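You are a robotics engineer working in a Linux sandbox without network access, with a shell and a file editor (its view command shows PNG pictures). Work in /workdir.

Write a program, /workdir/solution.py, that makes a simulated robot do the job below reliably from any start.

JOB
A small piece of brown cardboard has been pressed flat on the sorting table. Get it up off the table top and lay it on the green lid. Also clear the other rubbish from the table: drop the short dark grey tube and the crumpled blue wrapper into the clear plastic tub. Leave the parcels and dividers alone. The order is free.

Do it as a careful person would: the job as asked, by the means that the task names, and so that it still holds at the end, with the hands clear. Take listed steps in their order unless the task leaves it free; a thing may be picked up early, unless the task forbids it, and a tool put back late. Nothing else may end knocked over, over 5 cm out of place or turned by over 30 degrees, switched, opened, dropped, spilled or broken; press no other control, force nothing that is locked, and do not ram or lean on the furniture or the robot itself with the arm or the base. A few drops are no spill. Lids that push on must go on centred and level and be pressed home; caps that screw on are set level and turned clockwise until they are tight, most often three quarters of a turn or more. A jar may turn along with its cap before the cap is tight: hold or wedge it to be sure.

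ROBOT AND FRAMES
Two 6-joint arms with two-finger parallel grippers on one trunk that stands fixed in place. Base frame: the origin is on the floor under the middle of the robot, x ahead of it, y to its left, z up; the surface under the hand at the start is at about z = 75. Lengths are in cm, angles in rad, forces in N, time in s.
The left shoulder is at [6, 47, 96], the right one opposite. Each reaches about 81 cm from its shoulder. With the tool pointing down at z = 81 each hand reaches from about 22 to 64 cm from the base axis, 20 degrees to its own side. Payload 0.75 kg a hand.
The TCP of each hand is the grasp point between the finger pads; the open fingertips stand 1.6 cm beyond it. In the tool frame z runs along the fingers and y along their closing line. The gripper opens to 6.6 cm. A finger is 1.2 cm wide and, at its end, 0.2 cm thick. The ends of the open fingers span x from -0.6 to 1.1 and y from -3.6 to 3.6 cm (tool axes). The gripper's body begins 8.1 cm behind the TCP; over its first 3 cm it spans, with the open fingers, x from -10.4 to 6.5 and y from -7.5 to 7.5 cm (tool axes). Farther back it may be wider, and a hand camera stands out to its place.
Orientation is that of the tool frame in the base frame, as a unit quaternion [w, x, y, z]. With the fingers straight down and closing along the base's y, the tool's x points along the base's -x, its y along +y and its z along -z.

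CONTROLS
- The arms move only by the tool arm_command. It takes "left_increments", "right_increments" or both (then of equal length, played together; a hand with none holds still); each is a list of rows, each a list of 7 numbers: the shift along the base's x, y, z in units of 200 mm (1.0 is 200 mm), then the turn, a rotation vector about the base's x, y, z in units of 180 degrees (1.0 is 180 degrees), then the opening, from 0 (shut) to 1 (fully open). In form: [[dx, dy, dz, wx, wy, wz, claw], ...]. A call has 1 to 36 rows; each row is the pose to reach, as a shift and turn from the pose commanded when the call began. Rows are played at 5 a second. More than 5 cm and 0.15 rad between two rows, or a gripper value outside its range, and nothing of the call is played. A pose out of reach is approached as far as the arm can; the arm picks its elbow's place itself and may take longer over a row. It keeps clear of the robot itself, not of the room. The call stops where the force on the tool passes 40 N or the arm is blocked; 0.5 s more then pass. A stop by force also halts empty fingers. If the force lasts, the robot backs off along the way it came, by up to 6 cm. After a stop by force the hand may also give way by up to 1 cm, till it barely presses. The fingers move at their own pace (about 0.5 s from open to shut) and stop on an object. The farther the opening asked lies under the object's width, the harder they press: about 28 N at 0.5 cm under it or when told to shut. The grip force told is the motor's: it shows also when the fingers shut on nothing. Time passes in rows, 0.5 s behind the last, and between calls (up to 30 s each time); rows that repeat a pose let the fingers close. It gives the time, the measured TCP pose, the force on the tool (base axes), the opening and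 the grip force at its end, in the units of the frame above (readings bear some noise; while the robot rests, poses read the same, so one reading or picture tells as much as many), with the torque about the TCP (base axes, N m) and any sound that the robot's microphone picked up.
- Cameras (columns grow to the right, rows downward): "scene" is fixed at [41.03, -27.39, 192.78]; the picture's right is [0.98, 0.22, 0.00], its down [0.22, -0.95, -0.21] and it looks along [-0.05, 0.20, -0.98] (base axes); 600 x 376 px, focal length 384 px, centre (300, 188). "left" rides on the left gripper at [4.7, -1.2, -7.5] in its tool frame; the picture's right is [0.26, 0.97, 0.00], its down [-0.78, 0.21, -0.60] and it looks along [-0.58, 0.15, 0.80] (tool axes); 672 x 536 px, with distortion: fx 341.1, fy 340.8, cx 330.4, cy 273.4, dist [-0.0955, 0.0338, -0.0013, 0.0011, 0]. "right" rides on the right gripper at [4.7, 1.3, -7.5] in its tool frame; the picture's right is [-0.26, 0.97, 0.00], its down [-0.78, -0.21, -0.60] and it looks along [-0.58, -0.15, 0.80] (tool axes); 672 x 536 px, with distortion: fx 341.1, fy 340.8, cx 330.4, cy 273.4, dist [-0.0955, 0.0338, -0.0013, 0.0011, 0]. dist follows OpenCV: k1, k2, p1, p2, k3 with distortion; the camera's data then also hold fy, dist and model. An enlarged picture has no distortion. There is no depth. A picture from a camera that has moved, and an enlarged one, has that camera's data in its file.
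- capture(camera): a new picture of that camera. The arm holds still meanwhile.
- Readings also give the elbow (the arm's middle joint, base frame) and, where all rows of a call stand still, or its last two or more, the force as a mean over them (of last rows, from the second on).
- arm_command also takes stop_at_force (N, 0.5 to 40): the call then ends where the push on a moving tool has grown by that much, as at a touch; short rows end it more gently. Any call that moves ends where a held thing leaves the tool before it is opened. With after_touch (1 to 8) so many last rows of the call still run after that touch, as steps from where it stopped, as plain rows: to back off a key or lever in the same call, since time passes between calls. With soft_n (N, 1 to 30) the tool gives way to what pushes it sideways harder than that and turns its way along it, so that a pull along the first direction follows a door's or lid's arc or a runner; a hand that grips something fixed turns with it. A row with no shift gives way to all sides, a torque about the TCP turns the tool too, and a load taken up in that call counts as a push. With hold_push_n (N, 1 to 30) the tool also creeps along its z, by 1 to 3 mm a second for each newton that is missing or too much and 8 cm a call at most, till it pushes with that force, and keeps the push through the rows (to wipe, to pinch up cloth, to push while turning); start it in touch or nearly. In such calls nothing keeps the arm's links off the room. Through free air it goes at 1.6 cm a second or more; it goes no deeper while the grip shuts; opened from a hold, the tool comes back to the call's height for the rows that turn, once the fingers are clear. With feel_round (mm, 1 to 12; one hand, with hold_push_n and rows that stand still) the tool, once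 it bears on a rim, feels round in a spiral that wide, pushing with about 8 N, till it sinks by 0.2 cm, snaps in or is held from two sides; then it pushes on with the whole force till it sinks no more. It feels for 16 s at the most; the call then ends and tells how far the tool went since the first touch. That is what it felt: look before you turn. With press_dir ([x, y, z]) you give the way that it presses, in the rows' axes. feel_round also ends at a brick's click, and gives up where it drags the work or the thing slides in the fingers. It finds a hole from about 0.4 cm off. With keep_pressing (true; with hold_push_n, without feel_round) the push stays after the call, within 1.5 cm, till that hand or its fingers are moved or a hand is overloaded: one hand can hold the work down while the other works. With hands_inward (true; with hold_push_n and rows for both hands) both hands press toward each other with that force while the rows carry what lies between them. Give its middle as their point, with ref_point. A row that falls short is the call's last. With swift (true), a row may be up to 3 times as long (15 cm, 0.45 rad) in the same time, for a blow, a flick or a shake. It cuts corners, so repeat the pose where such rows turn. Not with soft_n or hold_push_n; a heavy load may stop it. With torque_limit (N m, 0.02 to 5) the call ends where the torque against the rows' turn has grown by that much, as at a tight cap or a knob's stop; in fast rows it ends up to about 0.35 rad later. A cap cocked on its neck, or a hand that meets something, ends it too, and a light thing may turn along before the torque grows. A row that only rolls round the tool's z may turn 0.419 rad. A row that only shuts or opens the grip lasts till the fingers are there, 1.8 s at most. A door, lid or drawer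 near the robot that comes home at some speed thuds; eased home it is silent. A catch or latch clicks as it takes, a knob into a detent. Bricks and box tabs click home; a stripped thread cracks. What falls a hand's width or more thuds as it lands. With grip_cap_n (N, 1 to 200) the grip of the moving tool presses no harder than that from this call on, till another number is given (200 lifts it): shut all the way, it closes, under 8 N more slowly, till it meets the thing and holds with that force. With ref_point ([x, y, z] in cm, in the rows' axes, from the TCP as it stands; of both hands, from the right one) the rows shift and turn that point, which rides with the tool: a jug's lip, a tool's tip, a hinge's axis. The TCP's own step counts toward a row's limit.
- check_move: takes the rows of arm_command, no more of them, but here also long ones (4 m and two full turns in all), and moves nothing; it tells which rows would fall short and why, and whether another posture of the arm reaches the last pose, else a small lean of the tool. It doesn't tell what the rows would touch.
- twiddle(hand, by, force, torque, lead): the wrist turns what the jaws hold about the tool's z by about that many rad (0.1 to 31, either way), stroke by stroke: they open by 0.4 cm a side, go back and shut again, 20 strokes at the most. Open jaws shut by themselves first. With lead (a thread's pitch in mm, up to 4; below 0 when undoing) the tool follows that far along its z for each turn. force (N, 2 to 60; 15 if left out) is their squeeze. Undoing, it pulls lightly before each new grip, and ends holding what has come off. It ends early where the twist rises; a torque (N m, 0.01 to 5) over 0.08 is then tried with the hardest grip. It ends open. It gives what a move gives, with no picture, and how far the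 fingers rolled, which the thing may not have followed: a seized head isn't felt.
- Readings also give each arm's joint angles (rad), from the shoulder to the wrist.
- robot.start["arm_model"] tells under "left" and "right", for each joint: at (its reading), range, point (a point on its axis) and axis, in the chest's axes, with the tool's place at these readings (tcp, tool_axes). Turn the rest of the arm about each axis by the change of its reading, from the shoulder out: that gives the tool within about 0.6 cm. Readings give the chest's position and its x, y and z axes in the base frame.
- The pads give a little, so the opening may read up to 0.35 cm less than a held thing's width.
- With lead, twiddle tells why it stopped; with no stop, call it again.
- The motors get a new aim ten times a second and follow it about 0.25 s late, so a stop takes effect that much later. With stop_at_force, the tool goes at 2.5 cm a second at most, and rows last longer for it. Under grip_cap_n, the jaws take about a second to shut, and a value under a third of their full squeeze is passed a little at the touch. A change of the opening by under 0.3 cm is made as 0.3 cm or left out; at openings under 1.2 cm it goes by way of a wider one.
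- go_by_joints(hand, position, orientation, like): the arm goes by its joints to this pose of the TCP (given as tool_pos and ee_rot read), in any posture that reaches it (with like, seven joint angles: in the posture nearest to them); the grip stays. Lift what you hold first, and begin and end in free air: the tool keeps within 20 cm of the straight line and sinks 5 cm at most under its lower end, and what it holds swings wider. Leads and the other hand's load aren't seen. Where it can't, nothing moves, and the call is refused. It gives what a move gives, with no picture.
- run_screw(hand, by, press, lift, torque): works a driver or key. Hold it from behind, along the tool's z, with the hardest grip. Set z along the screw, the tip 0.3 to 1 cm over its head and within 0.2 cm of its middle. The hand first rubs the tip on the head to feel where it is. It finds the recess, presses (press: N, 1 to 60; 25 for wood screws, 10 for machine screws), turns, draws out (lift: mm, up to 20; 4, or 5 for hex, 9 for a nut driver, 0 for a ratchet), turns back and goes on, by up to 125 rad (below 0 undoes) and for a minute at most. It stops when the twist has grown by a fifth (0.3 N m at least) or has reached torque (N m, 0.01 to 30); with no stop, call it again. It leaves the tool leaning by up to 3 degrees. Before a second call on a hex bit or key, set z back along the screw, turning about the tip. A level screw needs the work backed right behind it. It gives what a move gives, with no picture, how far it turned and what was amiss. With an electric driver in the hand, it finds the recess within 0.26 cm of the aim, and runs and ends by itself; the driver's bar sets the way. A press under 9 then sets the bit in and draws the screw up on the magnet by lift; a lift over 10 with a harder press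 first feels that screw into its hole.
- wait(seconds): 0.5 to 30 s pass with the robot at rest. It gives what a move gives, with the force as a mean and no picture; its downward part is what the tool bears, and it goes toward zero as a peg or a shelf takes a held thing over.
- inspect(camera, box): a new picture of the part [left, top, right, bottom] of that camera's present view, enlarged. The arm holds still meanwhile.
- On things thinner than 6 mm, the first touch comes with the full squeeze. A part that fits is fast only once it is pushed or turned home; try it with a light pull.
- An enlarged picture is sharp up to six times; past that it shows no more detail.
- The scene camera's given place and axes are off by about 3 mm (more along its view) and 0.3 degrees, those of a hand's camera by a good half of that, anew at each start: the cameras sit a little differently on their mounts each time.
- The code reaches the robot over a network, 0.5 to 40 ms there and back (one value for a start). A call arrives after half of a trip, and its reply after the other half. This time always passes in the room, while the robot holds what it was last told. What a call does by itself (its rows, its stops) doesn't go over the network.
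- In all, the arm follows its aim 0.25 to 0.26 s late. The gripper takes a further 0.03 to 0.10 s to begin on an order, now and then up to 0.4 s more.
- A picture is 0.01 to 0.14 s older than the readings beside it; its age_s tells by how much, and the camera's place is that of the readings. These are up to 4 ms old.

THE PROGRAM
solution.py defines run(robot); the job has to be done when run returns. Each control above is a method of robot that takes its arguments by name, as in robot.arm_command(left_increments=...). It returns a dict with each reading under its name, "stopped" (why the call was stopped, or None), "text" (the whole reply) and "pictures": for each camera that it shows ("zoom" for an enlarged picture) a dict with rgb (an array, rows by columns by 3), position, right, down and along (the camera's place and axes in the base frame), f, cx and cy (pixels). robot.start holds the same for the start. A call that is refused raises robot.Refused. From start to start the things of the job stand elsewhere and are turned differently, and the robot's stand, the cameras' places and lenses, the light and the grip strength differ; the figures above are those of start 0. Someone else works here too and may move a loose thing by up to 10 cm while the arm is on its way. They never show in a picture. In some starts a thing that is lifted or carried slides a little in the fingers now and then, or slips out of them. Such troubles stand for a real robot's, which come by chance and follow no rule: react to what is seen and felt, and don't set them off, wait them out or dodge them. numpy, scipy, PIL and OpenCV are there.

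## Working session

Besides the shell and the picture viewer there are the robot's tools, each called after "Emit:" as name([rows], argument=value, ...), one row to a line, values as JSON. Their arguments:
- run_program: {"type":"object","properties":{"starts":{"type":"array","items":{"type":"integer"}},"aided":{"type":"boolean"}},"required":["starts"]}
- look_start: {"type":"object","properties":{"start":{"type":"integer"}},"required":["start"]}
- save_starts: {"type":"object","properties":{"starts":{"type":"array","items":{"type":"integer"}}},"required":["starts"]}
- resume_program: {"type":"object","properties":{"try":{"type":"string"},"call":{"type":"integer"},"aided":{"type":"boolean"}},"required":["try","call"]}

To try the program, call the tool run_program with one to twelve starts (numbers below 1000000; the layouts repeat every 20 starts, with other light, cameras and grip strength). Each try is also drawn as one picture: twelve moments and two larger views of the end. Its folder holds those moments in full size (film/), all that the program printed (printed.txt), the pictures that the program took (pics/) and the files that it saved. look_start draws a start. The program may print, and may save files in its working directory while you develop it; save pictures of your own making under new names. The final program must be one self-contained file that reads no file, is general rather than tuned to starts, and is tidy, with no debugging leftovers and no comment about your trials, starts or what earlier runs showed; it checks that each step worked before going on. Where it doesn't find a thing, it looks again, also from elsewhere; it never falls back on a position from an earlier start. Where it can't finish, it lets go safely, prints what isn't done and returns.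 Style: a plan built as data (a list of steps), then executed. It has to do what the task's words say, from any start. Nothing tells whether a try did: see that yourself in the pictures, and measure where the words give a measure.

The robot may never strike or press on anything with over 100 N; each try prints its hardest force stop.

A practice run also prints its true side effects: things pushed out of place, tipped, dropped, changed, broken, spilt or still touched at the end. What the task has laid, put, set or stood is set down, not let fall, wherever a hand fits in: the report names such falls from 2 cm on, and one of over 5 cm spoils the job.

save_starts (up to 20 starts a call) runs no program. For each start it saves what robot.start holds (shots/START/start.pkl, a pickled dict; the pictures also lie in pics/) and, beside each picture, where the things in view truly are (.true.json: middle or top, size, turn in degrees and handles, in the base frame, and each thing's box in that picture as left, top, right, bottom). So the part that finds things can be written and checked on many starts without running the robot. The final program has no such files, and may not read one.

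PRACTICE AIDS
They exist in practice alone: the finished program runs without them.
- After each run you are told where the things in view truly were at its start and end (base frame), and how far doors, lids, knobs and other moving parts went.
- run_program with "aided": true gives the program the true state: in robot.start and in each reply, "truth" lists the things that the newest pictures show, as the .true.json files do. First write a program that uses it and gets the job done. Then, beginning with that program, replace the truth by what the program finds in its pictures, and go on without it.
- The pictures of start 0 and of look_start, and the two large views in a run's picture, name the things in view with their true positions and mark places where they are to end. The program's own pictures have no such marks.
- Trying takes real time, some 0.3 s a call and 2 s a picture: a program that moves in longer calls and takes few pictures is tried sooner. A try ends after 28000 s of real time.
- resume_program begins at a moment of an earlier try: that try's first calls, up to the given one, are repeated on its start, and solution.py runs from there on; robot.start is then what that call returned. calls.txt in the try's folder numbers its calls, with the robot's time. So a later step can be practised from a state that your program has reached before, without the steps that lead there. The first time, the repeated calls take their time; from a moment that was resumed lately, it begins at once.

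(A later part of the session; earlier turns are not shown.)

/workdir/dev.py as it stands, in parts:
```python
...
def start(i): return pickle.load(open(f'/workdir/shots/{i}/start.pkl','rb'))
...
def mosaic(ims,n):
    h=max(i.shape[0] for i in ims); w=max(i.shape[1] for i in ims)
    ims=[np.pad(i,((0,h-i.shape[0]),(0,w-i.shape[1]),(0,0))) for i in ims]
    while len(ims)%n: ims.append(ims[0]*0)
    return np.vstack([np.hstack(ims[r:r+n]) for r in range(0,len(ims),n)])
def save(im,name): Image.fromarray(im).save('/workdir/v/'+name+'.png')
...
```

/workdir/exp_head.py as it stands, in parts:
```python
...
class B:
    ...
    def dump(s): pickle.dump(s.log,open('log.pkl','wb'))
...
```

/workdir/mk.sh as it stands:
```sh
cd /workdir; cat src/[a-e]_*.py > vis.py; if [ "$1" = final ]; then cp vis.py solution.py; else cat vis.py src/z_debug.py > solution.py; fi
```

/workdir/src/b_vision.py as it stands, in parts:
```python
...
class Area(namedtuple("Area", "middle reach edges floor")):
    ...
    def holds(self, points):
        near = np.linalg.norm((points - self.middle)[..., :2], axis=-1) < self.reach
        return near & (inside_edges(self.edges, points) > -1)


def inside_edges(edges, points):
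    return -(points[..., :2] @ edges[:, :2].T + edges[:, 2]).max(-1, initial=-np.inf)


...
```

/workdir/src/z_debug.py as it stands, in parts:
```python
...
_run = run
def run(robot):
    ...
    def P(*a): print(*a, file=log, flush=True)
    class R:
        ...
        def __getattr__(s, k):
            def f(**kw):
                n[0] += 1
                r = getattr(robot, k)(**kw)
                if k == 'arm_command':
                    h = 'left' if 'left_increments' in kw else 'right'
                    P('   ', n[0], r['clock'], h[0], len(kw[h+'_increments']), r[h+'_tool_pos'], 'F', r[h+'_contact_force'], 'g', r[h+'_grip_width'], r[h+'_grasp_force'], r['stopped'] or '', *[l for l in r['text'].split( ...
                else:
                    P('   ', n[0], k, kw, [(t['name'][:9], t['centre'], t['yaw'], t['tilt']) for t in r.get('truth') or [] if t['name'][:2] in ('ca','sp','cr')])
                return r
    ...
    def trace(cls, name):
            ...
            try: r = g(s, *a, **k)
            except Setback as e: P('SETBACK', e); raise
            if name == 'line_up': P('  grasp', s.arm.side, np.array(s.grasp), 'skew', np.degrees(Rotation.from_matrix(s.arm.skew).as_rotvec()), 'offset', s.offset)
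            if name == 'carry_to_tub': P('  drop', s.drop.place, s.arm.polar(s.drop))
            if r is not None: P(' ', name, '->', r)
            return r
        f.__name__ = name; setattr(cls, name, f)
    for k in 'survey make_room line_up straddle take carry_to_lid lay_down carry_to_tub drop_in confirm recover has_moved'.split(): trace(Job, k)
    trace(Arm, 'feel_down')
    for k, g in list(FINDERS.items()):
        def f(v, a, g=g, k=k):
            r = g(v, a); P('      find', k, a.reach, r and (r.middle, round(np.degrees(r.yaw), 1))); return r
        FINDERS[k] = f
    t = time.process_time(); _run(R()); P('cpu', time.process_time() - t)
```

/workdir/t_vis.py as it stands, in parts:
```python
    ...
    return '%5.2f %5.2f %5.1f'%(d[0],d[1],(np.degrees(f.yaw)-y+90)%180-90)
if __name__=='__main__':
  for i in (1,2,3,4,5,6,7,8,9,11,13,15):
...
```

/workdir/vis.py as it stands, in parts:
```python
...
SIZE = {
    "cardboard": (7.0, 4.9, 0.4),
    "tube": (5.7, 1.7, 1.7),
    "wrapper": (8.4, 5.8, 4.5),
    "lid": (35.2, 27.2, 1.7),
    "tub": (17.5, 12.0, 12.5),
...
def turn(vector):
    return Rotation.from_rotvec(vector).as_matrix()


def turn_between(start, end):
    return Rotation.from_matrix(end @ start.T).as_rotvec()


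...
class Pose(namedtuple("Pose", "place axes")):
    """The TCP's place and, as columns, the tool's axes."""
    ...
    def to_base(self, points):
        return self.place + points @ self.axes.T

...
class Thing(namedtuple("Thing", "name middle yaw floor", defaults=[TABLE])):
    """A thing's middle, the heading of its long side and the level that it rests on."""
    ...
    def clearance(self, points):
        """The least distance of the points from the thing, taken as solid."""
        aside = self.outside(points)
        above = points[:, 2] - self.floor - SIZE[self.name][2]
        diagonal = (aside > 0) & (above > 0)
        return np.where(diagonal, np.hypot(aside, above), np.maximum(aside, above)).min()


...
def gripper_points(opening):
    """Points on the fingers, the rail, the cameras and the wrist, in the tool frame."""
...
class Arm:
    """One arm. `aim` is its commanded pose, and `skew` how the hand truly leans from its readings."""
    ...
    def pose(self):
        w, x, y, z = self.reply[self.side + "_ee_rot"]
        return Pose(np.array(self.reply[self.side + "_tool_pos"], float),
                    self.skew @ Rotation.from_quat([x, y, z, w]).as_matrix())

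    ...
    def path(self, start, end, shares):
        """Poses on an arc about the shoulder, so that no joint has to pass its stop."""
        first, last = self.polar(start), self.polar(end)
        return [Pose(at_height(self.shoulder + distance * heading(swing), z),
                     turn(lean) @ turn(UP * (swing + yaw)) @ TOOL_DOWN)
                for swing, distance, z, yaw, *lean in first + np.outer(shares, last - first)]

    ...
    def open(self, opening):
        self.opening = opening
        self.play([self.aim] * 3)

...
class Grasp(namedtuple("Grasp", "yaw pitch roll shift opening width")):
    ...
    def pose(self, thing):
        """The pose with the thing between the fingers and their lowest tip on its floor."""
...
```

```bash
cd /workdir && ls runs/008_start6 && head -c 1200 runs/008_start6/calls.txt; grep -v "find \(lid\|cardboard\|wrapper\) 52" runs/008_start6/trace.txt | sed -n '136,160p' | sed "s/('cardboard[^)]*), //; s/{'camera': //; s/np.float64//" | cut -c1-150; python3 -c "
from dev import *
s=start(0); print(s['arm_model']['left']); print(s.keys())"; for i in 1 2 6; do grep -A8 "^carry_to_lid" runs/008_start$i/trace.txt | grep -o "('cardboard[^)]*)"; done
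```

```text
calls.txt
film
film.png
pics
printed.txt
solution.py
trace.txt
1 5.2 s arm_command
2 11.0 s arm_command
3 11.0 s capture
4 12.1 s inspect
5 12.3 s inspect
6 17.4 s arm_command
7 18.2 s arm_command
8 18.9 s arm_command
9 18.9 s capture
10 20.4 s arm_command
11 21.5 s arm_command
12 22.5 s arm_command
13 22.5 s capture
14 23.7 s arm_command
15 24.5 s arm_command
16 24.5 s capture
17 27.1 s arm_command
18 32.1 s arm_command
19 32.1 s capture
20 33.2 s inspect
21 33.4 s inspect
22 38.3 s arm_command
23 39.1 s arm_command
24 39.8 s arm_command
25 39.8 s capture
26 41.3 s arm_command
27 42.4 s arm_command
28 43.2 s arm_command
29 43.2 s capture
30 44.4 s arm_command
31 45.2 s arm_command
32 45.2 s capture
33 46.2 s arm_command
34 47.0 s arm_command
35 47.8 s arm_command
36 47.8 s capture
37 48.6 s arm_command
38 49.4 s arm_command
39 50.1 s arm_command
40 50.9 s arm_command
41 51.6 s arm_command
42 52.4 s arm_command
43 53.1 s arm_command
44 53.8 s arm_command
45 54.6 s arm_command
46 55.3 s arm_command
47 56.0 s arm_command
48 56.8 s arm_command
49 57.5 s arm_command
50 58.3 s arm_command
51 64.8 s arm_command
52 65.8 s arm_command
53 66.7 s arm_command
54 68.9 s arm_command
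55 69.9 s arm_command
56 71.1 s arm_command
57 72.9 s arm_command
58 73.8     98 108.8 l 1 [63.98, 8.62, 84.61] F [5.5, -4.0, 6.6] g 1.62 6.8 
    99 109.7 l 1 [63.88, 8.62, 84.36] F [4.8, -3.0, 6.0] g 1.62 7.4 
    100 110.4 l 1 [63.85, 8.64, 84.29] F [-17.7, 10.4, 7.9] g 1.62 7.2 
    101 111.2 l 1 [63.92, 8.66, 84.17] F [-21.2, 12.6, 10.6] g 1.62 7.3 
    102 111.9 l 1 [63.93, 8.65, 84.18] F [-17.0, 11.4, 10.4] g 1.62 7.5 
  feel_down -> True
    103 113.2 l 3 [63.9, 8.52, 84.19] F [-20.3, 10.9, 8.1] g 2.99 0.0 
    104 115.4 l 8 [63.77, 8.81, 94.01] F [-3.8, 2.8, -9.9] g 3.13 0.0 
    105 122.5 l 33 [24.28, 62.15, 106.44] F [8.6, 8.3, 5.3] g 3.13 0.2 
survey tube tub
    106 capture 'scene'} [('spent rol', [64.5, 6.5, 76.2], -127.0, 90), ('crumpled ', [27.2, 5.7, 77.2], -53.0, 0)]
      find tube 52.0 (array([64.58,  6.5 , 75.85]), (142.7))
      find tub 52.0 (array([63.9 ,  8.49, 87.5 ]), (165.8))
    107 inspect 'scene', 'box': [247, 226, 486, 376]} [('spent rol', [64.5, 6.5, 76.2], -127.0, 90), ('crumpled ', [27.2, 5.7, 77.2], -53.0, 0)]
      find tub 4.0 (array([63.88,  8.45, 87.5 ]), (165.8))
    108 inspect 'scene', 'box': [290, 262, 414, 339]} [('spent rol', [64.5, 6.5, 76.2], -127.0, 90), ('crumpled ', [27.2, 5.7, 77.2], -53.0, 0)]
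      find tube 4.0 (array([64.88,  6.35, 75.85]), (139.8))
survey wrapper tub
    109 capture 'scene'} [('spent rol', [64.5, 6.5, 76.2], -127.0, 90), ('crumpled ', [27.2, 5.7, 77.2], -53.0, 0)]
      find tube 52.0 (array([64.58,  6.5 , 75.85]), (142.8))
      find tub 52.0 (array([63.87,  8.49, 87.5 ]), (165.6))
    110 inspect 'scene', 'box': [247, 226, 486, 376]} [('spent rol', [64.5, 6.5, 76.2], -127.0, 90), ('crumpled ', [27.2, 5.7, 77.2], -53.0, 0)]
      find tub 4.0 (array([63.87,  8.45, 87.5 ]), (165.8))
    111 inspect 'scene', 'box': [300, 122, 442, 212]} [('spent rol', [64.5, 6.5, 76.2], -127.0, 90), ('crumpled ', [27.2, 5.7, 77.2], -53.0, 0)]
      find wrapper 4.0 (array([27.08,  6.23, 77.25]), (134.5))
{'at': [0.8765, 0.16441, 0.00017, 1.1589, 0.0, 1.82945, 0.87598], 'range': [[-3.05433, 3.05433], [-1.81514, 1.22173], [0.0, 0.0], [0.03491, 3.10669], [-3.05433, 3.05433], [-1.8326, 2.19911], [-3.05433, 3.05433]], 'point': [[6.0, 47.0, -4.81], [6.0, 47.0, 0.0], [6.0, 47.0, 0.0], [12.9, 38.71, 28.62], [25.31, 23.81, 33.52], [31.51, 16.36, 35.97], [31.44, 16.45, 25.49]], 'axis': [[0.0, 0.0, -1.0], [0.7685, 0.6398, 0.0], [0.0, 0.0, 0.0], [0.7685, 0.6398, 0.0], [-0.6203, 0.7451, -0.2449], [0.7685, 0.6398, 0.0001], [0.0072, -0.0087, 0.9999]], 'slides': [False, False, False, False, False, False, False], 'tcp': [31.38, 16.53, 15.99], 'tool_axes': [[-1.0, -0.0003, 0.0064], [-0.0002, 1.0, 0.0087], [-0.0064, 0.0087, -0.9999]]}
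dict_keys(['stopped', 'text', 'clock', 'left_tool_pos', 'left_ee_rot', 'left_contact_force', 'left_torque', 'left_grip_width', 'left_grasp_force', 'left_joint angles', 'left_elbow', 'right_tool_pos', 'right_ee_rot', 'right_contact_force', 'right_torque', 'right_grip_width', 'right_grasp_force', 'right_joint angles', 'right_elbow', 'chest position', 'chest axes', 'pictures', 'arm_model'])
('cardboard', [25.7, -30.2, 78.2], -107.0, 1)
('cardboard', [53.6, -29.0, 78.7], -108.0, 2)
('cardboard', [29.5, -19.5, 78.1], 55.0, 1)
('cardboard', [57.2, -29.3, 78.5], 55.0, 1)
('cardboard', [30.3, -9.6, 78.0], 55.0, 1)
('cardboard', [55.4, -26.1, 78.2], 53.0, 4)
```

```bash
cd /workdir && python3 - <<'E'
s=open('src/z_debug.py').read()
s=s.replace("    trace(Arm, 'feel_down')\n","""    trace(Arm, 'feel_down')
    import pickle
    D = []; _play = Arm.play
    def play(s, poses, **o):
        try: _play(s, poses, **o)
        finally:
            D.append(dict(n=n[0], side=s.side, rows=len(poses), aim=(s.aim.place, s.skew.T @ s.aim.axes), pose=(s.pose.place, s.skew.T @ s.pose.axes), r={k: v for k, v in s.reply.items() if k != 'pictures'}))
    Arm.play = play
""")
s=s.replace("_run(R()); P('cpu', time.process_time() - t)","_run(R()); P('cpu', time.process_time() - t); pickle.dump((robot.start['arm_model'], D), open('moves.pkl', 'wb'))")
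s=s.replace("r and (r.middle, round(np.degrees(r.yaw), 1))","*([r.middle, round(float(np.degrees(r.yaw)), 1)] if r else [None])")
s=s.replace("[(t['name'][:9], t['centre'], t['yaw'], t['tilt']) for t in r.get('truth') or [] if t['name'][:2] in ('ca','sp','cr')])","*[f\"{t['name'][:2]}{t['centre']}{t['yaw']:.0f}/{t['tilt']}\".replace(' ','') for t in r.get('truth') or [] if t['name'][:2] in ('ca','sp','cr','pl','st')])")
s=s.replace("P('   ', n[0], k, kw, ","P('   ', n[0], k, kw.get('camera'), ")
open('src/z_debug.py','w').write(s)
s=open('src/b_vision.py').read()
s=s.replace("(inside_edges(self.edges, points) > -1)","(inside_edges(self.edges, points) > 0)")
open('src/b_vision.py','w').write(s)
E
sh mk.sh; python3 -c "import solution"
```

```text
(no output)
```

Emit:
run_program(starts=[23,24,25,27,28,29,30,31,32,33,34,35], aided=true)

```text
start 23: the program ran to its end; ended at 453 s after 411 calls; force stops 0; side effects: none; picture: runs/009_start23/film.png
truly, at the start (base frame, cm): cardboard scrap middle [34.1, -21.4, 75.2], turned -173.0 degrees; storage bin lid middle [62.2, -26.3, 75.8], turned -65.0 degrees; spent roll core middle [38.0, 22.0, 75.8], turned -60.0 degrees; plastic tub middle [58.0, 6.4, 81.2], turned -113.0 degrees; crumpled wrapper middle [25.7, 9.4, 77.2], turned 123.0 degrees
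truly, at the end (base frame, cm): cardboard scrap middle [56.5, -28.5, 76.9], turned -160.0 degrees; storage bin lid middle [62.1, -25.7, 75.8], turned -65.0 degrees; plastic tub middle [58.8, 7.7, 81.2], turned -108.0 degrees; crumpled wrapper middle [57.7, 8.2, 78.1], turned 152.0 degrees; parcel middle [60.1, 72.2, 114.4], turned -97.0 degrees; parcel middle [60.9, 73.9, 105.4], turned -86.0 degrees; parcel middle [60.4, 74.6, 96.5], turned -96.0 degrees; parcel middle [59.9, 76.3, 88.1], turned -85.0 degrees
tube, drop_in: the hand does not get into the tub's mouth
cardboard, line_up: it is not where it was seen
cardboard, carry_to_lid: stopped in row 12 (right hand): the held thing left the tool; the commanded pose is now the measured one
cardboard, make_room: it has not slid into the clear
cardboard, make_room: it has not slid into the clear
cardboard, make_room: it has not slid into the clear
Done: the tube and the wrapper are in the tub, and the cardboard lies on the lid.

start 24: the program ran to its end; ended at 183 s after 162 calls; force stops 0; side effects: none; picture: runs/009_start24/film.png
truly, at the start (base frame, cm): cardboard scrap middle [32.6, -26.6, 75.2], turned 18.0 degrees; storage bin lid middle [60.6, -22.7, 75.8], turned -69.0 degrees; spent roll core middle [38.0, 22.0, 75.8], turned -60.0 degrees; plastic tub middle [53.6, 16.0, 81.2], turned 145.0 degrees; crumpled wrapper middle [28.9, 19.3, 77.2], turned 100.0 degrees
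truly, at the end (base frame, cm): cardboard scrap middle [54.4, -25.3, 76.9], turned 18.0 degrees; storage bin lid middle [60.9, -23.3, 75.8], turned -68.0 degrees; spent roll core middle [53.4, 14.8, 76.2], turned 43.0 degrees; plastic tub middle [53.6, 16.0, 81.2], turned 144.0 degrees; crumpled wrapper middle [55.4, 17.9, 77.5], turned 89.0 degrees
Done: the tube and the wrapper are in the tub, and the cardboard lies on the lid.

start 25: the program ran to its end; ended at 229 s after 221 calls; force stops 0; side effects: none; picture: runs/009_start25/film.png
truly, at the start (base frame, cm): cardboard scrap middle [30.5, -11.6, 75.2], turned 18.0 degrees; storage bin lid middle [56.6, -24.5, 75.8], turned 167.0 degrees; spent roll core middle [43.0, 27.0, 75.8], turned -60.0 degrees; plastic tub middle [59.7, 13.9, 81.2], turned 124.0 degrees; crumpled wrapper middle [34.2, -0.3, 77.2], turned -83.0 degrees
truly, at the end (base frame, cm): cardboard scrap middle [55.1, -25.9, 76.9], turned 19.0 degrees; storage bin lid middle [56.7, -25.1, 75.8], turned 168.0 degrees; spent roll core middle [59.1, 16.4, 76.2], turned 167.0 degrees; plastic tub middle [59.8, 14.9, 81.2], turned 125.0 degrees; crumpled wrapper middle [62.4, 14.9, 77.6], turned 33.0 degrees; parcel middle [65.9, 78.9, 105.4], turned -86.0 degrees
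tube, line_up: it is not where it was seen
wrapper, drop_in: the hand does not get into the tub's mouth
Done: the tube and the wrapper are in the tub, and the cardboard lies on the lid.

start 27: the program ran to its end; ended at 200 s after 173 calls; force stops 0; side effects: parcel done was pushed out of place; picture: runs/009_start27/film.png
truly, at the start (base frame, cm): cardboard scrap middle [27.5, -10.6, 75.2], turned 140.0 degrees; storage bin lid middle [61.3, -23.4, 75.8], turned -11.0 degrees; spent roll core middle [38.0, 12.0, 75.8], turned -60.0 degrees; plastic tub middle [60.0, 10.4, 81.2], turned 136.0 degrees; crumpled wrapper middle [27.8, 1.9, 77.2], turned -127.0 degrees
truly, at the end (base frame, cm): cardboard scrap middle [54.7, -24.6, 76.9], turned 139.0 degrees; storage bin lid middle [61.9, -22.7, 75.8], turned -12.0 degrees; spent roll core middle [62.9, 13.8, 76.2], turned -43.0 degrees; plastic tub middle [59.9, 10.4, 81.2], turned 136.0 degrees; crumpled wrapper middle [58.1, 8.5, 77.7], turned -156.0 degrees
Done: the tube and the wrapper are in the tub, and the cardboard lies on the lid.

start 28: the program ran to its end; ended at 213 s after 180 calls; force stops 0; side effects: none; picture: runs/009_start28/film.png
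truly, at the start (base frame, cm): cardboard scrap middle [26.4, -6.2, 75.2], turned 81.0 degrees; storage bin lid middle [58.2, -23.9, 75.8], turned 130.0 degrees; spent roll core middle [33.0, 22.0, 75.8], turned -60.0 degrees; plastic tub middle [54.2, 19.2, 81.2], turned 105.0 degrees; crumpled wrapper middle [36.7, 11.4, 77.2], turned -86.0 degrees
truly, at the end (base frame, cm): cardboard scrap middle [55.1, -24.5, 76.9], turned 79.0 degrees; storage bin lid middle [58.5, -24.1, 75.8], turned 130.0 degrees; spent roll core middle [51.1, 17.0, 76.2], turned 30.0 degrees; plastic tub middle [54.2, 19.2, 81.2], turned 105.0 degrees; crumpled wrapper middle [54.0, 19.2, 78.1], turned -25.0 degrees
cardboard, line_up: it shifted while the hand came down
Done: the tube and the wrapper are in the tub, and the cardboard lies on the lid.

start 29: the program ran to its end; ended at 206 s after 180 calls; force stops 0; side effects: parcel done was pushed out of place; parcel done was to be left alone; picture: runs/009_start29/film.png
truly, at the start (base frame, cm): cardboard scrap middle [26.6, -29.3, 75.2], turned -123.0 degrees; storage bin lid middle [52.0, -34.7, 75.8], turned -17.0 degrees; spent roll core middle [38.0, 12.0, 75.8], turned -60.0 degrees; plastic tub middle [60.9, -0.6, 81.2], turned -13.0 degrees; crumpled wrapper middle [29.2, 1.1, 77.2], turned -70.0 degrees
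truly, at the end (base frame, cm): cardboard scrap middle [51.0, -36.2, 76.9], turned -124.0 degrees; storage bin lid middle [52.6, -35.1, 75.8], turned -17.0 degrees; spent roll core middle [58.9, -3.7, 76.2], turned -168.0 degrees; plastic tub middle [60.9, -0.6, 81.2], turned -13.0 degrees; crumpled wrapper middle [61.3, -1.1, 77.6], turned -89.0 degrees; parcel middle [60.4, 64.6, 96.5], turned -96.0 degrees; parcel middle [59.9, 66.3, 88.1], turned -85.0 degrees; parcel middle [58.2, 65.4, 79.5], turned -92.0 degrees
tube, line_up: it is not where it was seen
Done: the tube and the wrapper are in the tub, and the cardboard lies on the lid.

start 30: the program ran to its end; ended at 188 s after 158 calls; force stops 0; side effects: none; picture: runs/009_start30/film.png
truly, at the start (base frame, cm): cardboard scrap middle [30.7, -19.2, 75.2], turned 130.0 degrees; storage bin lid middle [62.1, -15.2, 75.8], turned -18.0 degrees; spent roll core middle [43.0, 27.0, 75.8], turned -60.0 degrees; plastic tub middle [62.2, 14.5, 81.2], turned 88.0 degrees; crumpled wrapper middle [32.9, 8.0, 77.2], turned 113.0 degrees
truly, at the end (base frame, cm): cardboard scrap middle [53.6, -21.7, 76.9], turned 131.0 degrees; storage bin lid middle [62.4, -14.8, 75.8], turned -18.0 degrees; spent roll core middle [62.4, 12.8, 76.2], turned 88.0 degrees; plastic tub middle [62.2, 14.5, 81.2], turned 88.0 degrees; crumpled wrapper middle [64.3, 17.1, 77.7], turned -177.0 degrees
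Done: the tube and the wrapper are in the tub, and the cardboard lies on the lid.

start 31: the program ran to its end; ended at 186 s after 162 calls; force stops 0; side effects: none; picture: runs/009_start31/film.png
truly, at the start (base frame, cm): cardboard scrap middle [26.0, -26.8, 75.2], turned -90.0 degrees; storage bin lid middle [62.8, -29.2, 75.8], turned 116.0 degrees; spent roll core middle [38.0, 22.0, 75.8], turned -60.0 degrees; plastic tub middle [56.8, 17.5, 81.2], turned 12.0 degrees; crumpled wrapper middle [38.7, 13.4, 77.2], turned 165.0 degrees
truly, at the end (base frame, cm): cardboard scrap middle [56.3, -31.8, 76.9], turned -90.0 degrees; storage bin lid middle [62.3, -29.3, 75.8], turned 116.0 degrees; spent roll core middle [53.9, 13.9, 76.3], turned 7.0 degrees; plastic tub middle [56.8, 17.5, 81.2], turned 12.0 degrees; crumpled wrapper middle [58.5, 16.9, 77.5], turned -75.0 degrees; parcel middle [60.9, 73.9, 105.4], turned -86.0 degrees; parcel middle [60.4, 74.6, 96.5], turned -96.0 degrees; parcel middle [59.9, 76.3, 88.1], turned -85.0 degrees
Done: the tube and the wrapper are in the tub, and the cardboard lies on the lid.

start 32: the program ran to its end; ended at 220 s after 179 calls; force stops 0; side effects: none; picture: runs/009_start32/film.png
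truly, at the start (base frame, cm): cardboard scrap middle [24.0, -14.1, 75.2], turned -89.0 degrees; storage bin lid middle [58.8, -28.9, 75.8], turned -29.0 degrees; spent roll core middle [38.0, 22.0, 75.8], turned -60.0 degrees; plastic tub middle [64.3, 13.4, 81.2], turned 160.0 degrees; crumpled wrapper middle [36.3, 6.7, 77.2], turned -84.0 degrees
truly, at the end (base frame, cm): cardboard scrap middle [58.5, -30.8, 76.9], turned -93.0 degrees; storage bin lid middle [59.7, -28.8, 75.8], turned -29.0 degrees; spent roll core middle [59.8, 11.2, 76.2], turned 37.0 degrees; plastic tub middle [64.4, 13.4, 81.2], turned 160.0 degrees; crumpled wrapper middle [64.8, 11.7, 77.6], turned -87.0 degrees; parcel middle [60.1, 72.2, 114.4], turned -97.0 degrees; parcel middle [60.9, 73.9, 105.4], turned -86.0 degrees; parcel middle [60.4, 74.6, 96.5], turned -96.0 degrees; parcel middle [59.9, 76.3, 88.1], turned -85.0 degrees
Done: the tube and the wrapper are in the tub, and the cardboard lies on the lid.

start 33: the program ran to its end; ended at 268 s after 227 calls; force stops 0; side effects: none; picture: runs/009_start33/film.png
truly, at the start (base frame, cm): cardboard scrap middle [24.0, -3.4, 75.2], turned -87.0 degrees; storage bin lid middle [49.3, -23.1, 75.8], turned -102.0 degrees; spent roll core middle [33.0, 22.0, 75.8], turned -60.0 degrees; plastic tub middle [54.7, 13.0, 81.2], turned 1.0 degrees; crumpled wrapper middle [40.9, 2.7, 77.2], turned -5.0 degrees
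truly, at the end (base frame, cm): cardboard scrap middle [49.6, -23.7, 76.9], turned -87.0 degrees; storage bin lid middle [49.9, -23.0, 75.8], turned -102.0 degrees; spent roll core middle [54.6, 12.5, 76.2], turned -70.0 degrees; plastic tub middle [53.1, 12.4, 81.2], turned -2.0 degrees; crumpled wrapper middle [53.5, 9.1, 78.6], turned 130.0 degrees
tube, line_up: it is not where it was seen
wrapper, drop_in: the hand does not get into the tub's mouth
Done: the tube and the wrapper are in the tub, and the cardboard lies on the lid.

start 34: the program ran to its end; ended at 401 s after 426 calls; force stops 0; side effects: clear tub tipped; clear tub was pushed out of place; clear tub is still touched; picture: runs/009_start34/film.png
truly, at the start (base frame, cm): cardboard scrap middle [27.7, -22.2, 75.2], turned 0.0 degrees; storage bin lid middle [55.1, -19.4, 75.8], turned -20.0 degrees; spent roll core middle [38.0, 22.0, 75.8], turned -60.0 degrees; plastic tub middle [65.0, 13.8, 81.2], turned -124.0 degrees; crumpled wrapper middle [29.2, 0.6, 77.2], turned 53.0 degrees
truly, at the end (base frame, cm): cardboard scrap middle [53.3, -21.5, 76.9], turned 1.0 degrees; storage bin lid middle [55.1, -18.7, 75.8], turned -20.0 degrees; spent roll core middle [22.9, 61.0, 97.4], turned -163.0 degrees; plastic tub middle [22.1, 62.7, 104.7], turned -61.0 degrees; crumpled wrapper middle [22.5, 63.0, 100.9], turned -96.0 degrees; parcel middle [60.4, 74.5, 96.5], turned -96.0 degrees; parcel middle [59.9, 76.3, 88.1], turned -85.0 degrees
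tube, drop_in: the hand does not get into the tub's mouth
wrapper, drop_in: the hand does not get into the tub's mouth
wrapper, line_up: it is not where it was seen
wrapper, line_up: it is not where it was seen
wrapper, survey: the wrapper is nowhere to be seen
wrapper, survey: the wrapper is nowhere to be seen
wrapper, survey: the wrapper is nowhere to be seen
wrapper, survey: the wrapper is nowhere to be seen
Not done: the wrapper could not be brought to the tub.

start 35: the program ran to its end; ended at 237 s after 172 calls; force stops 0; side effects: none; picture: runs/009_start35/film.png
truly, at the start (base frame, cm): cardboard scrap middle [27.1, -19.0, 75.2], turned 58.0 degrees; storage bin lid middle [55.4, -41.7, 75.8], turned -108.0 degrees; spent roll core middle [38.0, 12.0, 75.8], turned -60.0 degrees; plastic tub middle [52.4, 11.5, 81.2], turned -125.0 degrees; crumpled wrapper middle [26.9, -1.5, 77.2], turned -74.0 degrees
truly, at the end (base frame, cm): cardboard scrap middle [54.5, -41.9, 76.9], turned 59.0 degrees; storage bin lid middle [55.3, -42.0, 75.8], turned -108.0 degrees; spent roll core middle [38.0, 12.0, 75.8], turned -60.0 degrees; plastic tub middle [52.4, 11.5, 81.2], turned -125.0 degrees; crumpled wrapper middle [54.1, 10.5, 77.6], turned 5.0 degrees
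tube, line_up: it is not where it was seen
tube, line_up: it is not where it was seen
tube, line_up: it is not where it was seen
tube, line_up: it is not where it was seen
tube, line_up: it is not where it was seen
tube, line_up: it is not where it was seen
tube, line_up: it is not where it was seen
Not done: the tube could not be brought to the tub.
```

View /workdir/runs/009_start29/film.png

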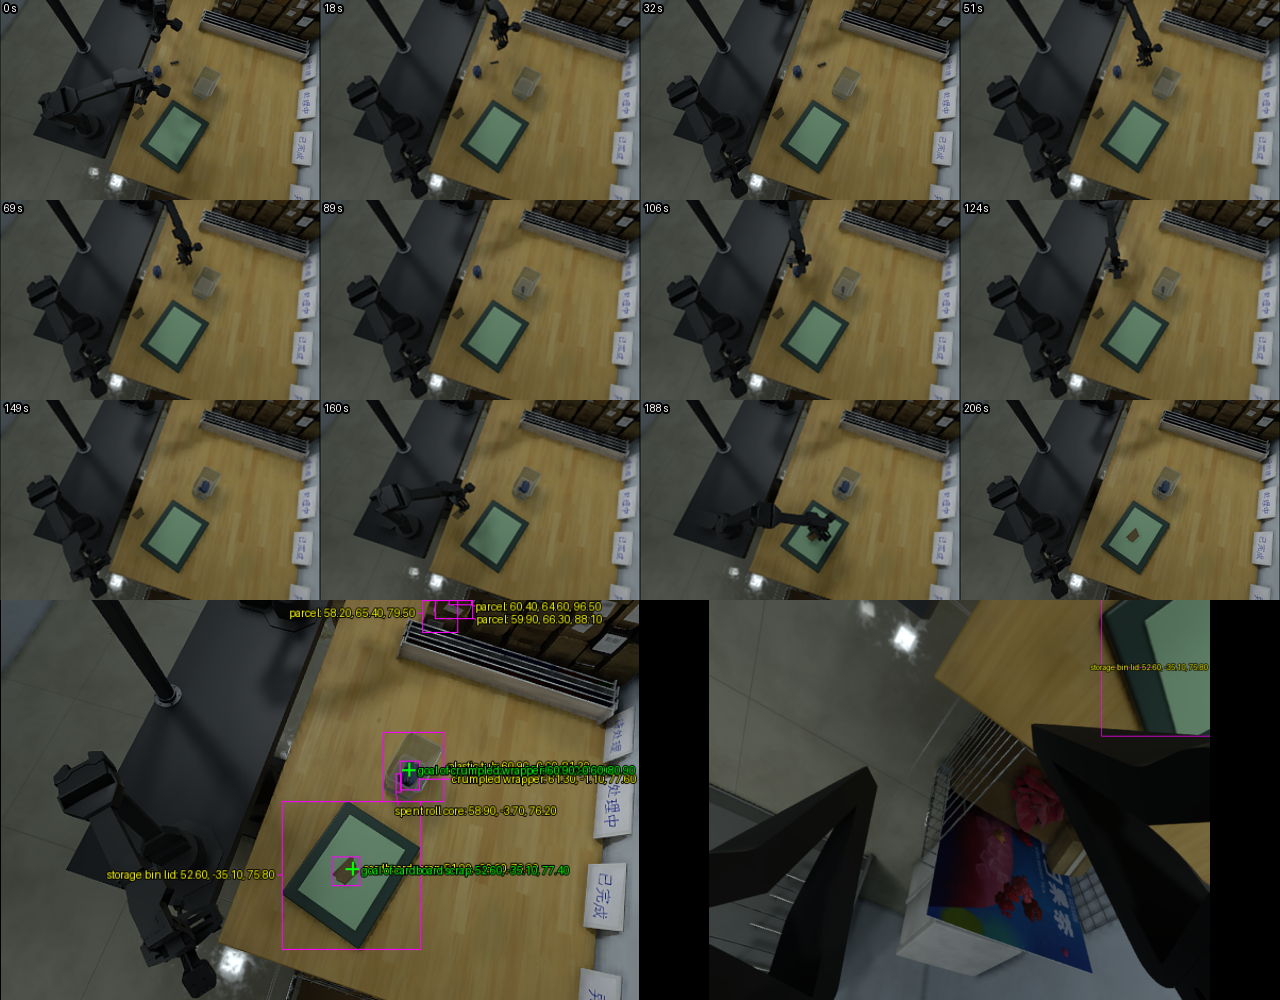

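```bash
cd /workdir && for i in $(seq 0 19); do python3 - <<E
import json
d={}
for c in ['scene','left','right']:
    for t in json.load(open('shots/$i/pics/000_%s.true.json'%c))['things']:
        if t['name'][:2] not in ('ca','sp','cr','pl','st'): d[(t['name'],tuple(t.get('centre') or t.get('top')))]=(t['size'],t['yaw'])
print($i,d)
E
done
```

```text
0 {}
1 {}
2 {}
3 {}
4 {}
5 {}
6 {}
7 {}
8 {}
9 {}
10 {}
11 {}
12 {}
13 {}
14 {}
15 {}
16 {}
17 {}
18 {}
19 {}
```

```bash
cd /workdir && ls runs/009_start29/film runs/009_start29/pics | head -80 | tr '\n' ' '; python3 - <<'E'
from dev import *
import glob
fs=sorted(glob.glob('runs/009_start29/film/*'))
ims=[np.array(Image.open(f).convert('RGB')) for f in fs]
print([i.shape for i in ims])
save(mosaic([cv2.resize(i[:110,300:540],None,fx=1.6,fy=1.6) for i in ims[:12]],4),'p29')
E
```

```text
runs/009_start29/film: 00_0s.png 01_18s.png 02_32s.png 03_51s.png 04_69s.png 05_89s.png 06_106s.png 07_124s.png 08_149s.png 09_160s.png 10_188s.png 11_206s.png  runs/009_start29/pics: 000_left.json 000_left.png 000_right.json 000_right.png 000_scene.json 000_scene.png 004_scene.json 004_scene.png 005_zoom.json 005_zoom.png 006_zoom.json 006_zoom.png 011_left.json 011_left.png 015_left.json 015_left.png 019_left.json 019_left.png 023_scene.json 023_scene.png 024_zoom.json 024_zoom.png 025_zoom.json 025_zoom.png 030_left.json 030_left.png 034_left.json 034_left.png 038_left.json 038_left.png 042_left.json 042_left.png 069_zoom.json 069_zoom.png 073_zoom.json 073_zoom.png 082_scene.json 082_scene.png 083_zoom.json 083_zoom.png 084_zoom.json 084_zoom.png 085_zoom.json 085_zoom.png 086_scene.json 086_scene.png 087_zoom.json 087_zoom.png 088_zoom.json 088_zoom.png 093_left.json 093_left.png 096_left.json 096_left.png 101_left.json 101_left.png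 105_left.json 105_left.png 137_zoom.json 137_zoom.png 140_zoom.json 140_zoom.png 149_scene.json 149_scene.png 150_zoom.json [(400, 640, 3), (400, 640, 3), (400, 640, 3), (400, 640, 3), (400, 640, 3), (400, 640, 3), (400, 640, 3), (400, 640, 3), (400, 640, 3), (400, 640, 3), (400, 640, 3), (400, 640, 3)]
```

View /workdir/v/p29.png

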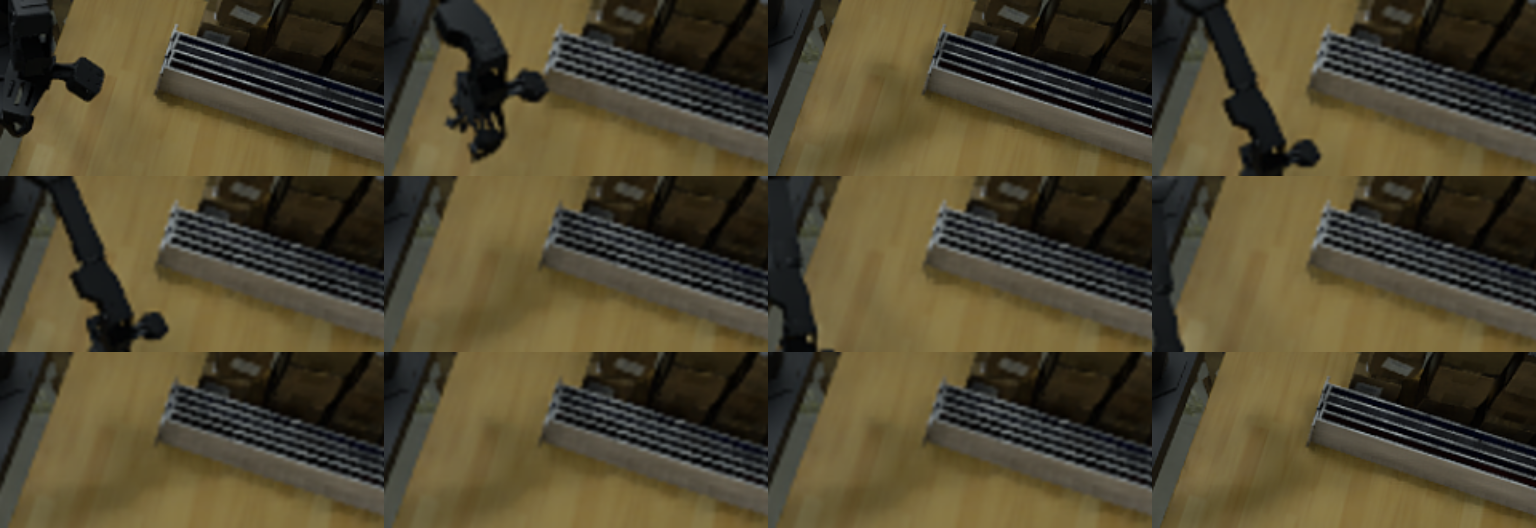

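```bash
cd /workdir && cat > t_joint.py <<'E'
from dev import *
import vis as V
np.set_printoptions(precision=2,suppress=True,linewidth=220)
def jac(model,q):
    R=np.eye(3); t=np.zeros(3); P=[];A=[]
    for p,a,d in zip(np.array(model['point']),np.array(model['axis']),np.array(q)-model['at']):
        p=R@p+t; a=R@a
        if a.any(): P.append(p);A.append(a)
        S=V.turn(a*d); R=S@R; t=S@(t-p)+p
    tcp=R@model['tcp']+t; P=np.array(P);A=np.array(A)
    return np.hstack([np.cross(A,tcp-P),A]).T,tcp
if __name__=='__main__':
  import matplotlib; matplotlib.use('Agg'); import matplotlib.pyplot as plt
  fig,ax=plt.subplots(2,3,figsize=(16,10))
  for i in (23,24,25,27,28,29,30,31,32,33,35):
    M,D=pickle.load(open(f'runs/009_start{i}/moves.pkl','rb'))
    for side in('left','right'):
        d=[x for x in D if x['side']==side]; W=[];Q=[]
        for x in d:
            q=x['r'][side+'_joint angles']; J,tcp=jac(M[side],q)
            e=np.r_[x['aim'][0]-x['pose'][0],V.turn_between(x['pose'][1],x['aim'][1])]
            W.append(np.linalg.solve(J,e)); Q.append(np.delete(q,2))
        W=np.degrees(W)[1:]; dQ=np.degrees(np.diff(Q,axis=0))
        print(i,side[0],'+',np.array([np.median(W[dQ[:,k]>.5,k]) for k in range(6)]),'-',np.array([np.median(W[dQ[:,k]<-.5,k]) for k in range(6)]))
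        for k in range(6): ax.flat[k].plot(np.arcsinh(dQ[:,k]*2),W[:,k],'.',ms=3); ax.flat[k].set_ylim(-3,3); ax.flat[k].grid(True)
  plt.tight_layout(); plt.savefig('v/joint.png',dpi=80)
E
python3 t_joint.py; python3 - <<'E'
from dev import *
import glob
print(np.array([start(i)['pictures']['scene']['position'] for i in range(20)]).round(0).T)
S=set()
for f in glob.glob('runs/007_start*/log.pkl'):
    for l in pickle.load(open(f,'rb')):
        for t in l['truth'] or []:
            if t['name'][:2] not in ('ca','sp','cr','pl','st'): S.add((f[14:-8],t['name'],str(t.get('centre')),str(t['size']),t['yaw']))
for s in sorted(S): 
  if s[0] in('9','1','7'): print(s)
E
```

```text
[[ 41.  50.  68.  57.  28.  51.  58.  88.  70.  39.  72.  72.  64.  60.
   61.  75.  45.  78.  59.  61.]
 [-27. -35. -24. -35. -23.   3.  -9. -13.   9. -44. -42. -30.  -3. -25.
  -29.  -2.  -2.   8.   9.  21.]
 [193. 195. 198. 197. 197. 196. 196. 223. 195. 194. 223. 197. 198. 190.
  226. 194. 194. 192. 196. 199.]]
('1', 'parcel', '[53.2, 70.4, 79.5]', '[14.2, 11.2, 9.1]', -92.0)
('1', 'parcel', '[54.9, 71.3, 88.1]', '[14.0, 11.2, 8.1]', -85.0)
('1', 'parcel', '[55.4, 69.6, 96.5]', '[15.0, 10.6, 8.6]', -96.0)
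('1', 'parcel', '[55.9, 68.9, 105.4]', '[14.0, 11.2, 9.2]', -86.0)
('7', 'parcel', '[58.2, 65.4, 79.5]', '[14.2, 11.2, 9.1]', -92.0)
('7', 'parcel', '[59.9, 66.3, 88.1]', '[14.0, 11.2, 8.1]', -85.0)
('7', 'parcel', '[60.1, 62.2, 114.4]', '[12.8, 10.4, 8.9]', -97.0)
('7', 'parcel', '[60.4, 64.6, 96.5]', '[15.0, 10.6, 8.6]', -96.0)
('7', 'parcel', '[60.9, 63.9, 105.4]', '[14.0, 11.2, 9.2]', -86.0)
('9', 'parcel', '[58.2, 65.4, 79.5]', '[14.2, 11.2, 9.1]', -92.0)
('9', 'parcel', '[59.9, 66.3, 88.1]', '[14.0, 11.2, 8.1]', -85.0)
('9', 'parcel', '[60.4, 64.6, 96.5]', '[15.0, 10.6, 8.6]', -96.0)Traceback (most recent call last):
  File "/workdir/t_joint.py", line 13, in <module>
    import matplotlib; matplotlib.use('Agg'); import matplotlib.pyplot as plt
    ^^^^^^^^^^^^^^^^^
ModuleNotFoundError: No module named 'matplotlib'
```

```bash
cd /workdir && python3 - <<'E'
s=open('t_joint.py').read()
s=s.replace("  import matplotlib; matplotlib.use('Agg'); import matplotlib.pyplot as plt\n  fig,ax=plt.subplots(2,3,figsize=(16,10))\n","  ims=[np.full((400,460,3),255,np.uint8) for k in range(6)]\n  for im in ims:\n    for v in range(-3,4): cv2.line(im,(0,200-60*v),(450,200-60*v),(200,200,200))\n    cv2.line(im,(230,0),(230,400),(200,200,200))\n")
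s=s.replace("ax.flat[k].plot(np.arcsinh(dQ[:,k]*2),W[:,k],'.',ms=3); ax.flat[k].set_ylim(-3,3); ax.flat[k].grid(True)","[cv2.circle(ims[k],(int(230+40*np.arcsinh(a*4)),int(200-60*b)),1,(200,0,0) if side=='left' else (0,0,200)) for a,b in zip(dQ[:,k],W[:,k])]")
s=s.replace("  plt.tight_layout(); plt.savefig('v/joint.png',dpi=80)","  save(mosaic(ims,3),'joint')")
open('t_joint.py','w').write(s)
E
python3 t_joint.py; python3 - <<'E'
from dev import *
import vis as V
for i in (27,29):
    M,D=pickle.load(open(f'runs/009_start{i}/moves.pkl','rb'))
    class R: start=globals()['start'](i-20)
    a=V.Arm(R,'left'); d=[x for x in D if x['side']=='left']
    V.SIZE['p']=(14,11.2,44); p=V.Thing('p',np.array([60.5,63,75]),np.radians(-90))
    for x,y in zip(d,d[1:]):
        if y['aim'][0][1]>60 and x['aim'][0][1]<50:
            print(i,y['n'],x['aim'][0].round(),'least clearance to the stack %.1f'%min(p.clearance(q.to_base(V.gripper_points(6.6))) for q in a.path(V.Pose(*x['aim']),V.Pose(*y['aim']),np.linspace(0,1,60))))
E
```

```text
23 l + [ 1.96  1.52 -1.91 -9.33  3.99  3.05] - [ 1.62 -0.78 -3.58 -5.61  3.98  2.55]
23 r + [-0.4   0.11  0.64 -0.49  0.26 -0.07] - [-0.85 -1.17 -0.36 -0.14 -0.1  -0.25]
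24 l + [ 0.06  0.11  1.79 -0.12 -2.86  0.21] - [-0.07 -1.95  0.68  0.77 -3.65 -0.98]
24 r + [ 0.65  1.6  -0.32 -1.02  0.52  1.55] - [ 0.43 -0.99 -1.52 -1.47 -0.6   0.87]
25 l + [ 0.3   1.34 -1.04 -0.43  2.82 -7.77] - [ 0.19 -1.13 -5.83  2.12  1.76 -1.05]
25 r + [ 0.58  1.47 -0.67 -1.15  0.42  1.09] - [ 0.28 -0.83 -1.58 -1.37  0.01  0.6 ]
27 l + [ 0.21 -0.1   2.11 -0.56 -2.06  1.19] - [ 0.17 -2.95  0.45 -0.38 -3.89  0.69]
27 r + [ 0.55  0.48  1.25 -0.35 -2.55  1.05] - [ 0.04 -1.72  0.71 -0.95 -2.63  0.41]
28 l + [ 2.01  0.91 -0.08 -4.38  0.12  3.38] - [ 1.61 -1.15 -1.1  -5.4  -0.38  2.23]
28 r + [ 0.57  0.79  0.71 -1.2  -1.15  1.65] - [ 0.35 -1.09  0.1  -1.42 -1.42  0.73]
29 l + [ 0.7   1.7  -1.22 -3.13  5.75 -0.81] - [ 0.69 -0.7  -5.77 -3.28  4.37 -1.03]
29 r + [ 0.64  1.27  0.24 -0.62  0.16  1.14] - [ 0.29 -1.11 -0.96 -1.05 -0.33  0.54]
30 l + [-0.04  0.49  0.92  0.99 -0.7   0.47] - [-0.46 -1.7  -0.65  0.32 -1.31 -0.06]
30 r + [ 0.48  0.16  1.5  -0.98 -2.25  1.27] - [ 0.32 -1.69  0.58 -0.62 -2.75  0.57]
31 l + [0.28 1.24 0.69 0.38 0.32 0.11] - [-0.06 -2.   -1.38  0.18 -2.15 -0.2 ]
31 r + [ 0.95  1.34  0.98 -1.56 -1.85  2.28] - [ 0.58 -0.66 -0.31 -1.91 -2.21  1.77]
32 l + [-0.9   1.14 -0.44  3.15  0.94 -0.08] - [-1.16 -1.35 -1.79  1.88  0.32 -0.22]
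32 r + [ 0.39 -0.27  1.18  1.07 -0.42 -0.55] - [-0.1  -2.47  0.43  0.12 -1.12 -0.17]
33 l + [ 0.01  1.38 -0.93  1.57  1.93 -0.31] - [-0.8  -0.79 -1.6   0.68  2.04 -0.69]
33 r + [ 0.59 -0.41  1.    0.26 -0.52 -0.65] - [-0.01 -3.22  0.54 -0.02 -2.13  0.03]
35 l + [ 0.02  1.32 -0.48 -1.03  0.15  0.48] - [ 1.22 -0.83 -1.47  0.13 -0.05  0.57]
35 r + [ 0.84  1.11 -0.05 -1.19 -1.18  1.91] - [ 0.46 -0.99  0.08 -1.5  -0.83  1.1 ]
27 54 [60. 10. 98.] least clearance to the stack -1.8
27 114 [60.  9. 98.] least clearance to the stack -2.1
29 18 [39. 12. 98.] least clearance to the stack 4.1
29 68 [61. -1. 98.] least clearance to the stack -2.4
29 127 [61. -1. 98.] least clearance to the stack -2.0
```

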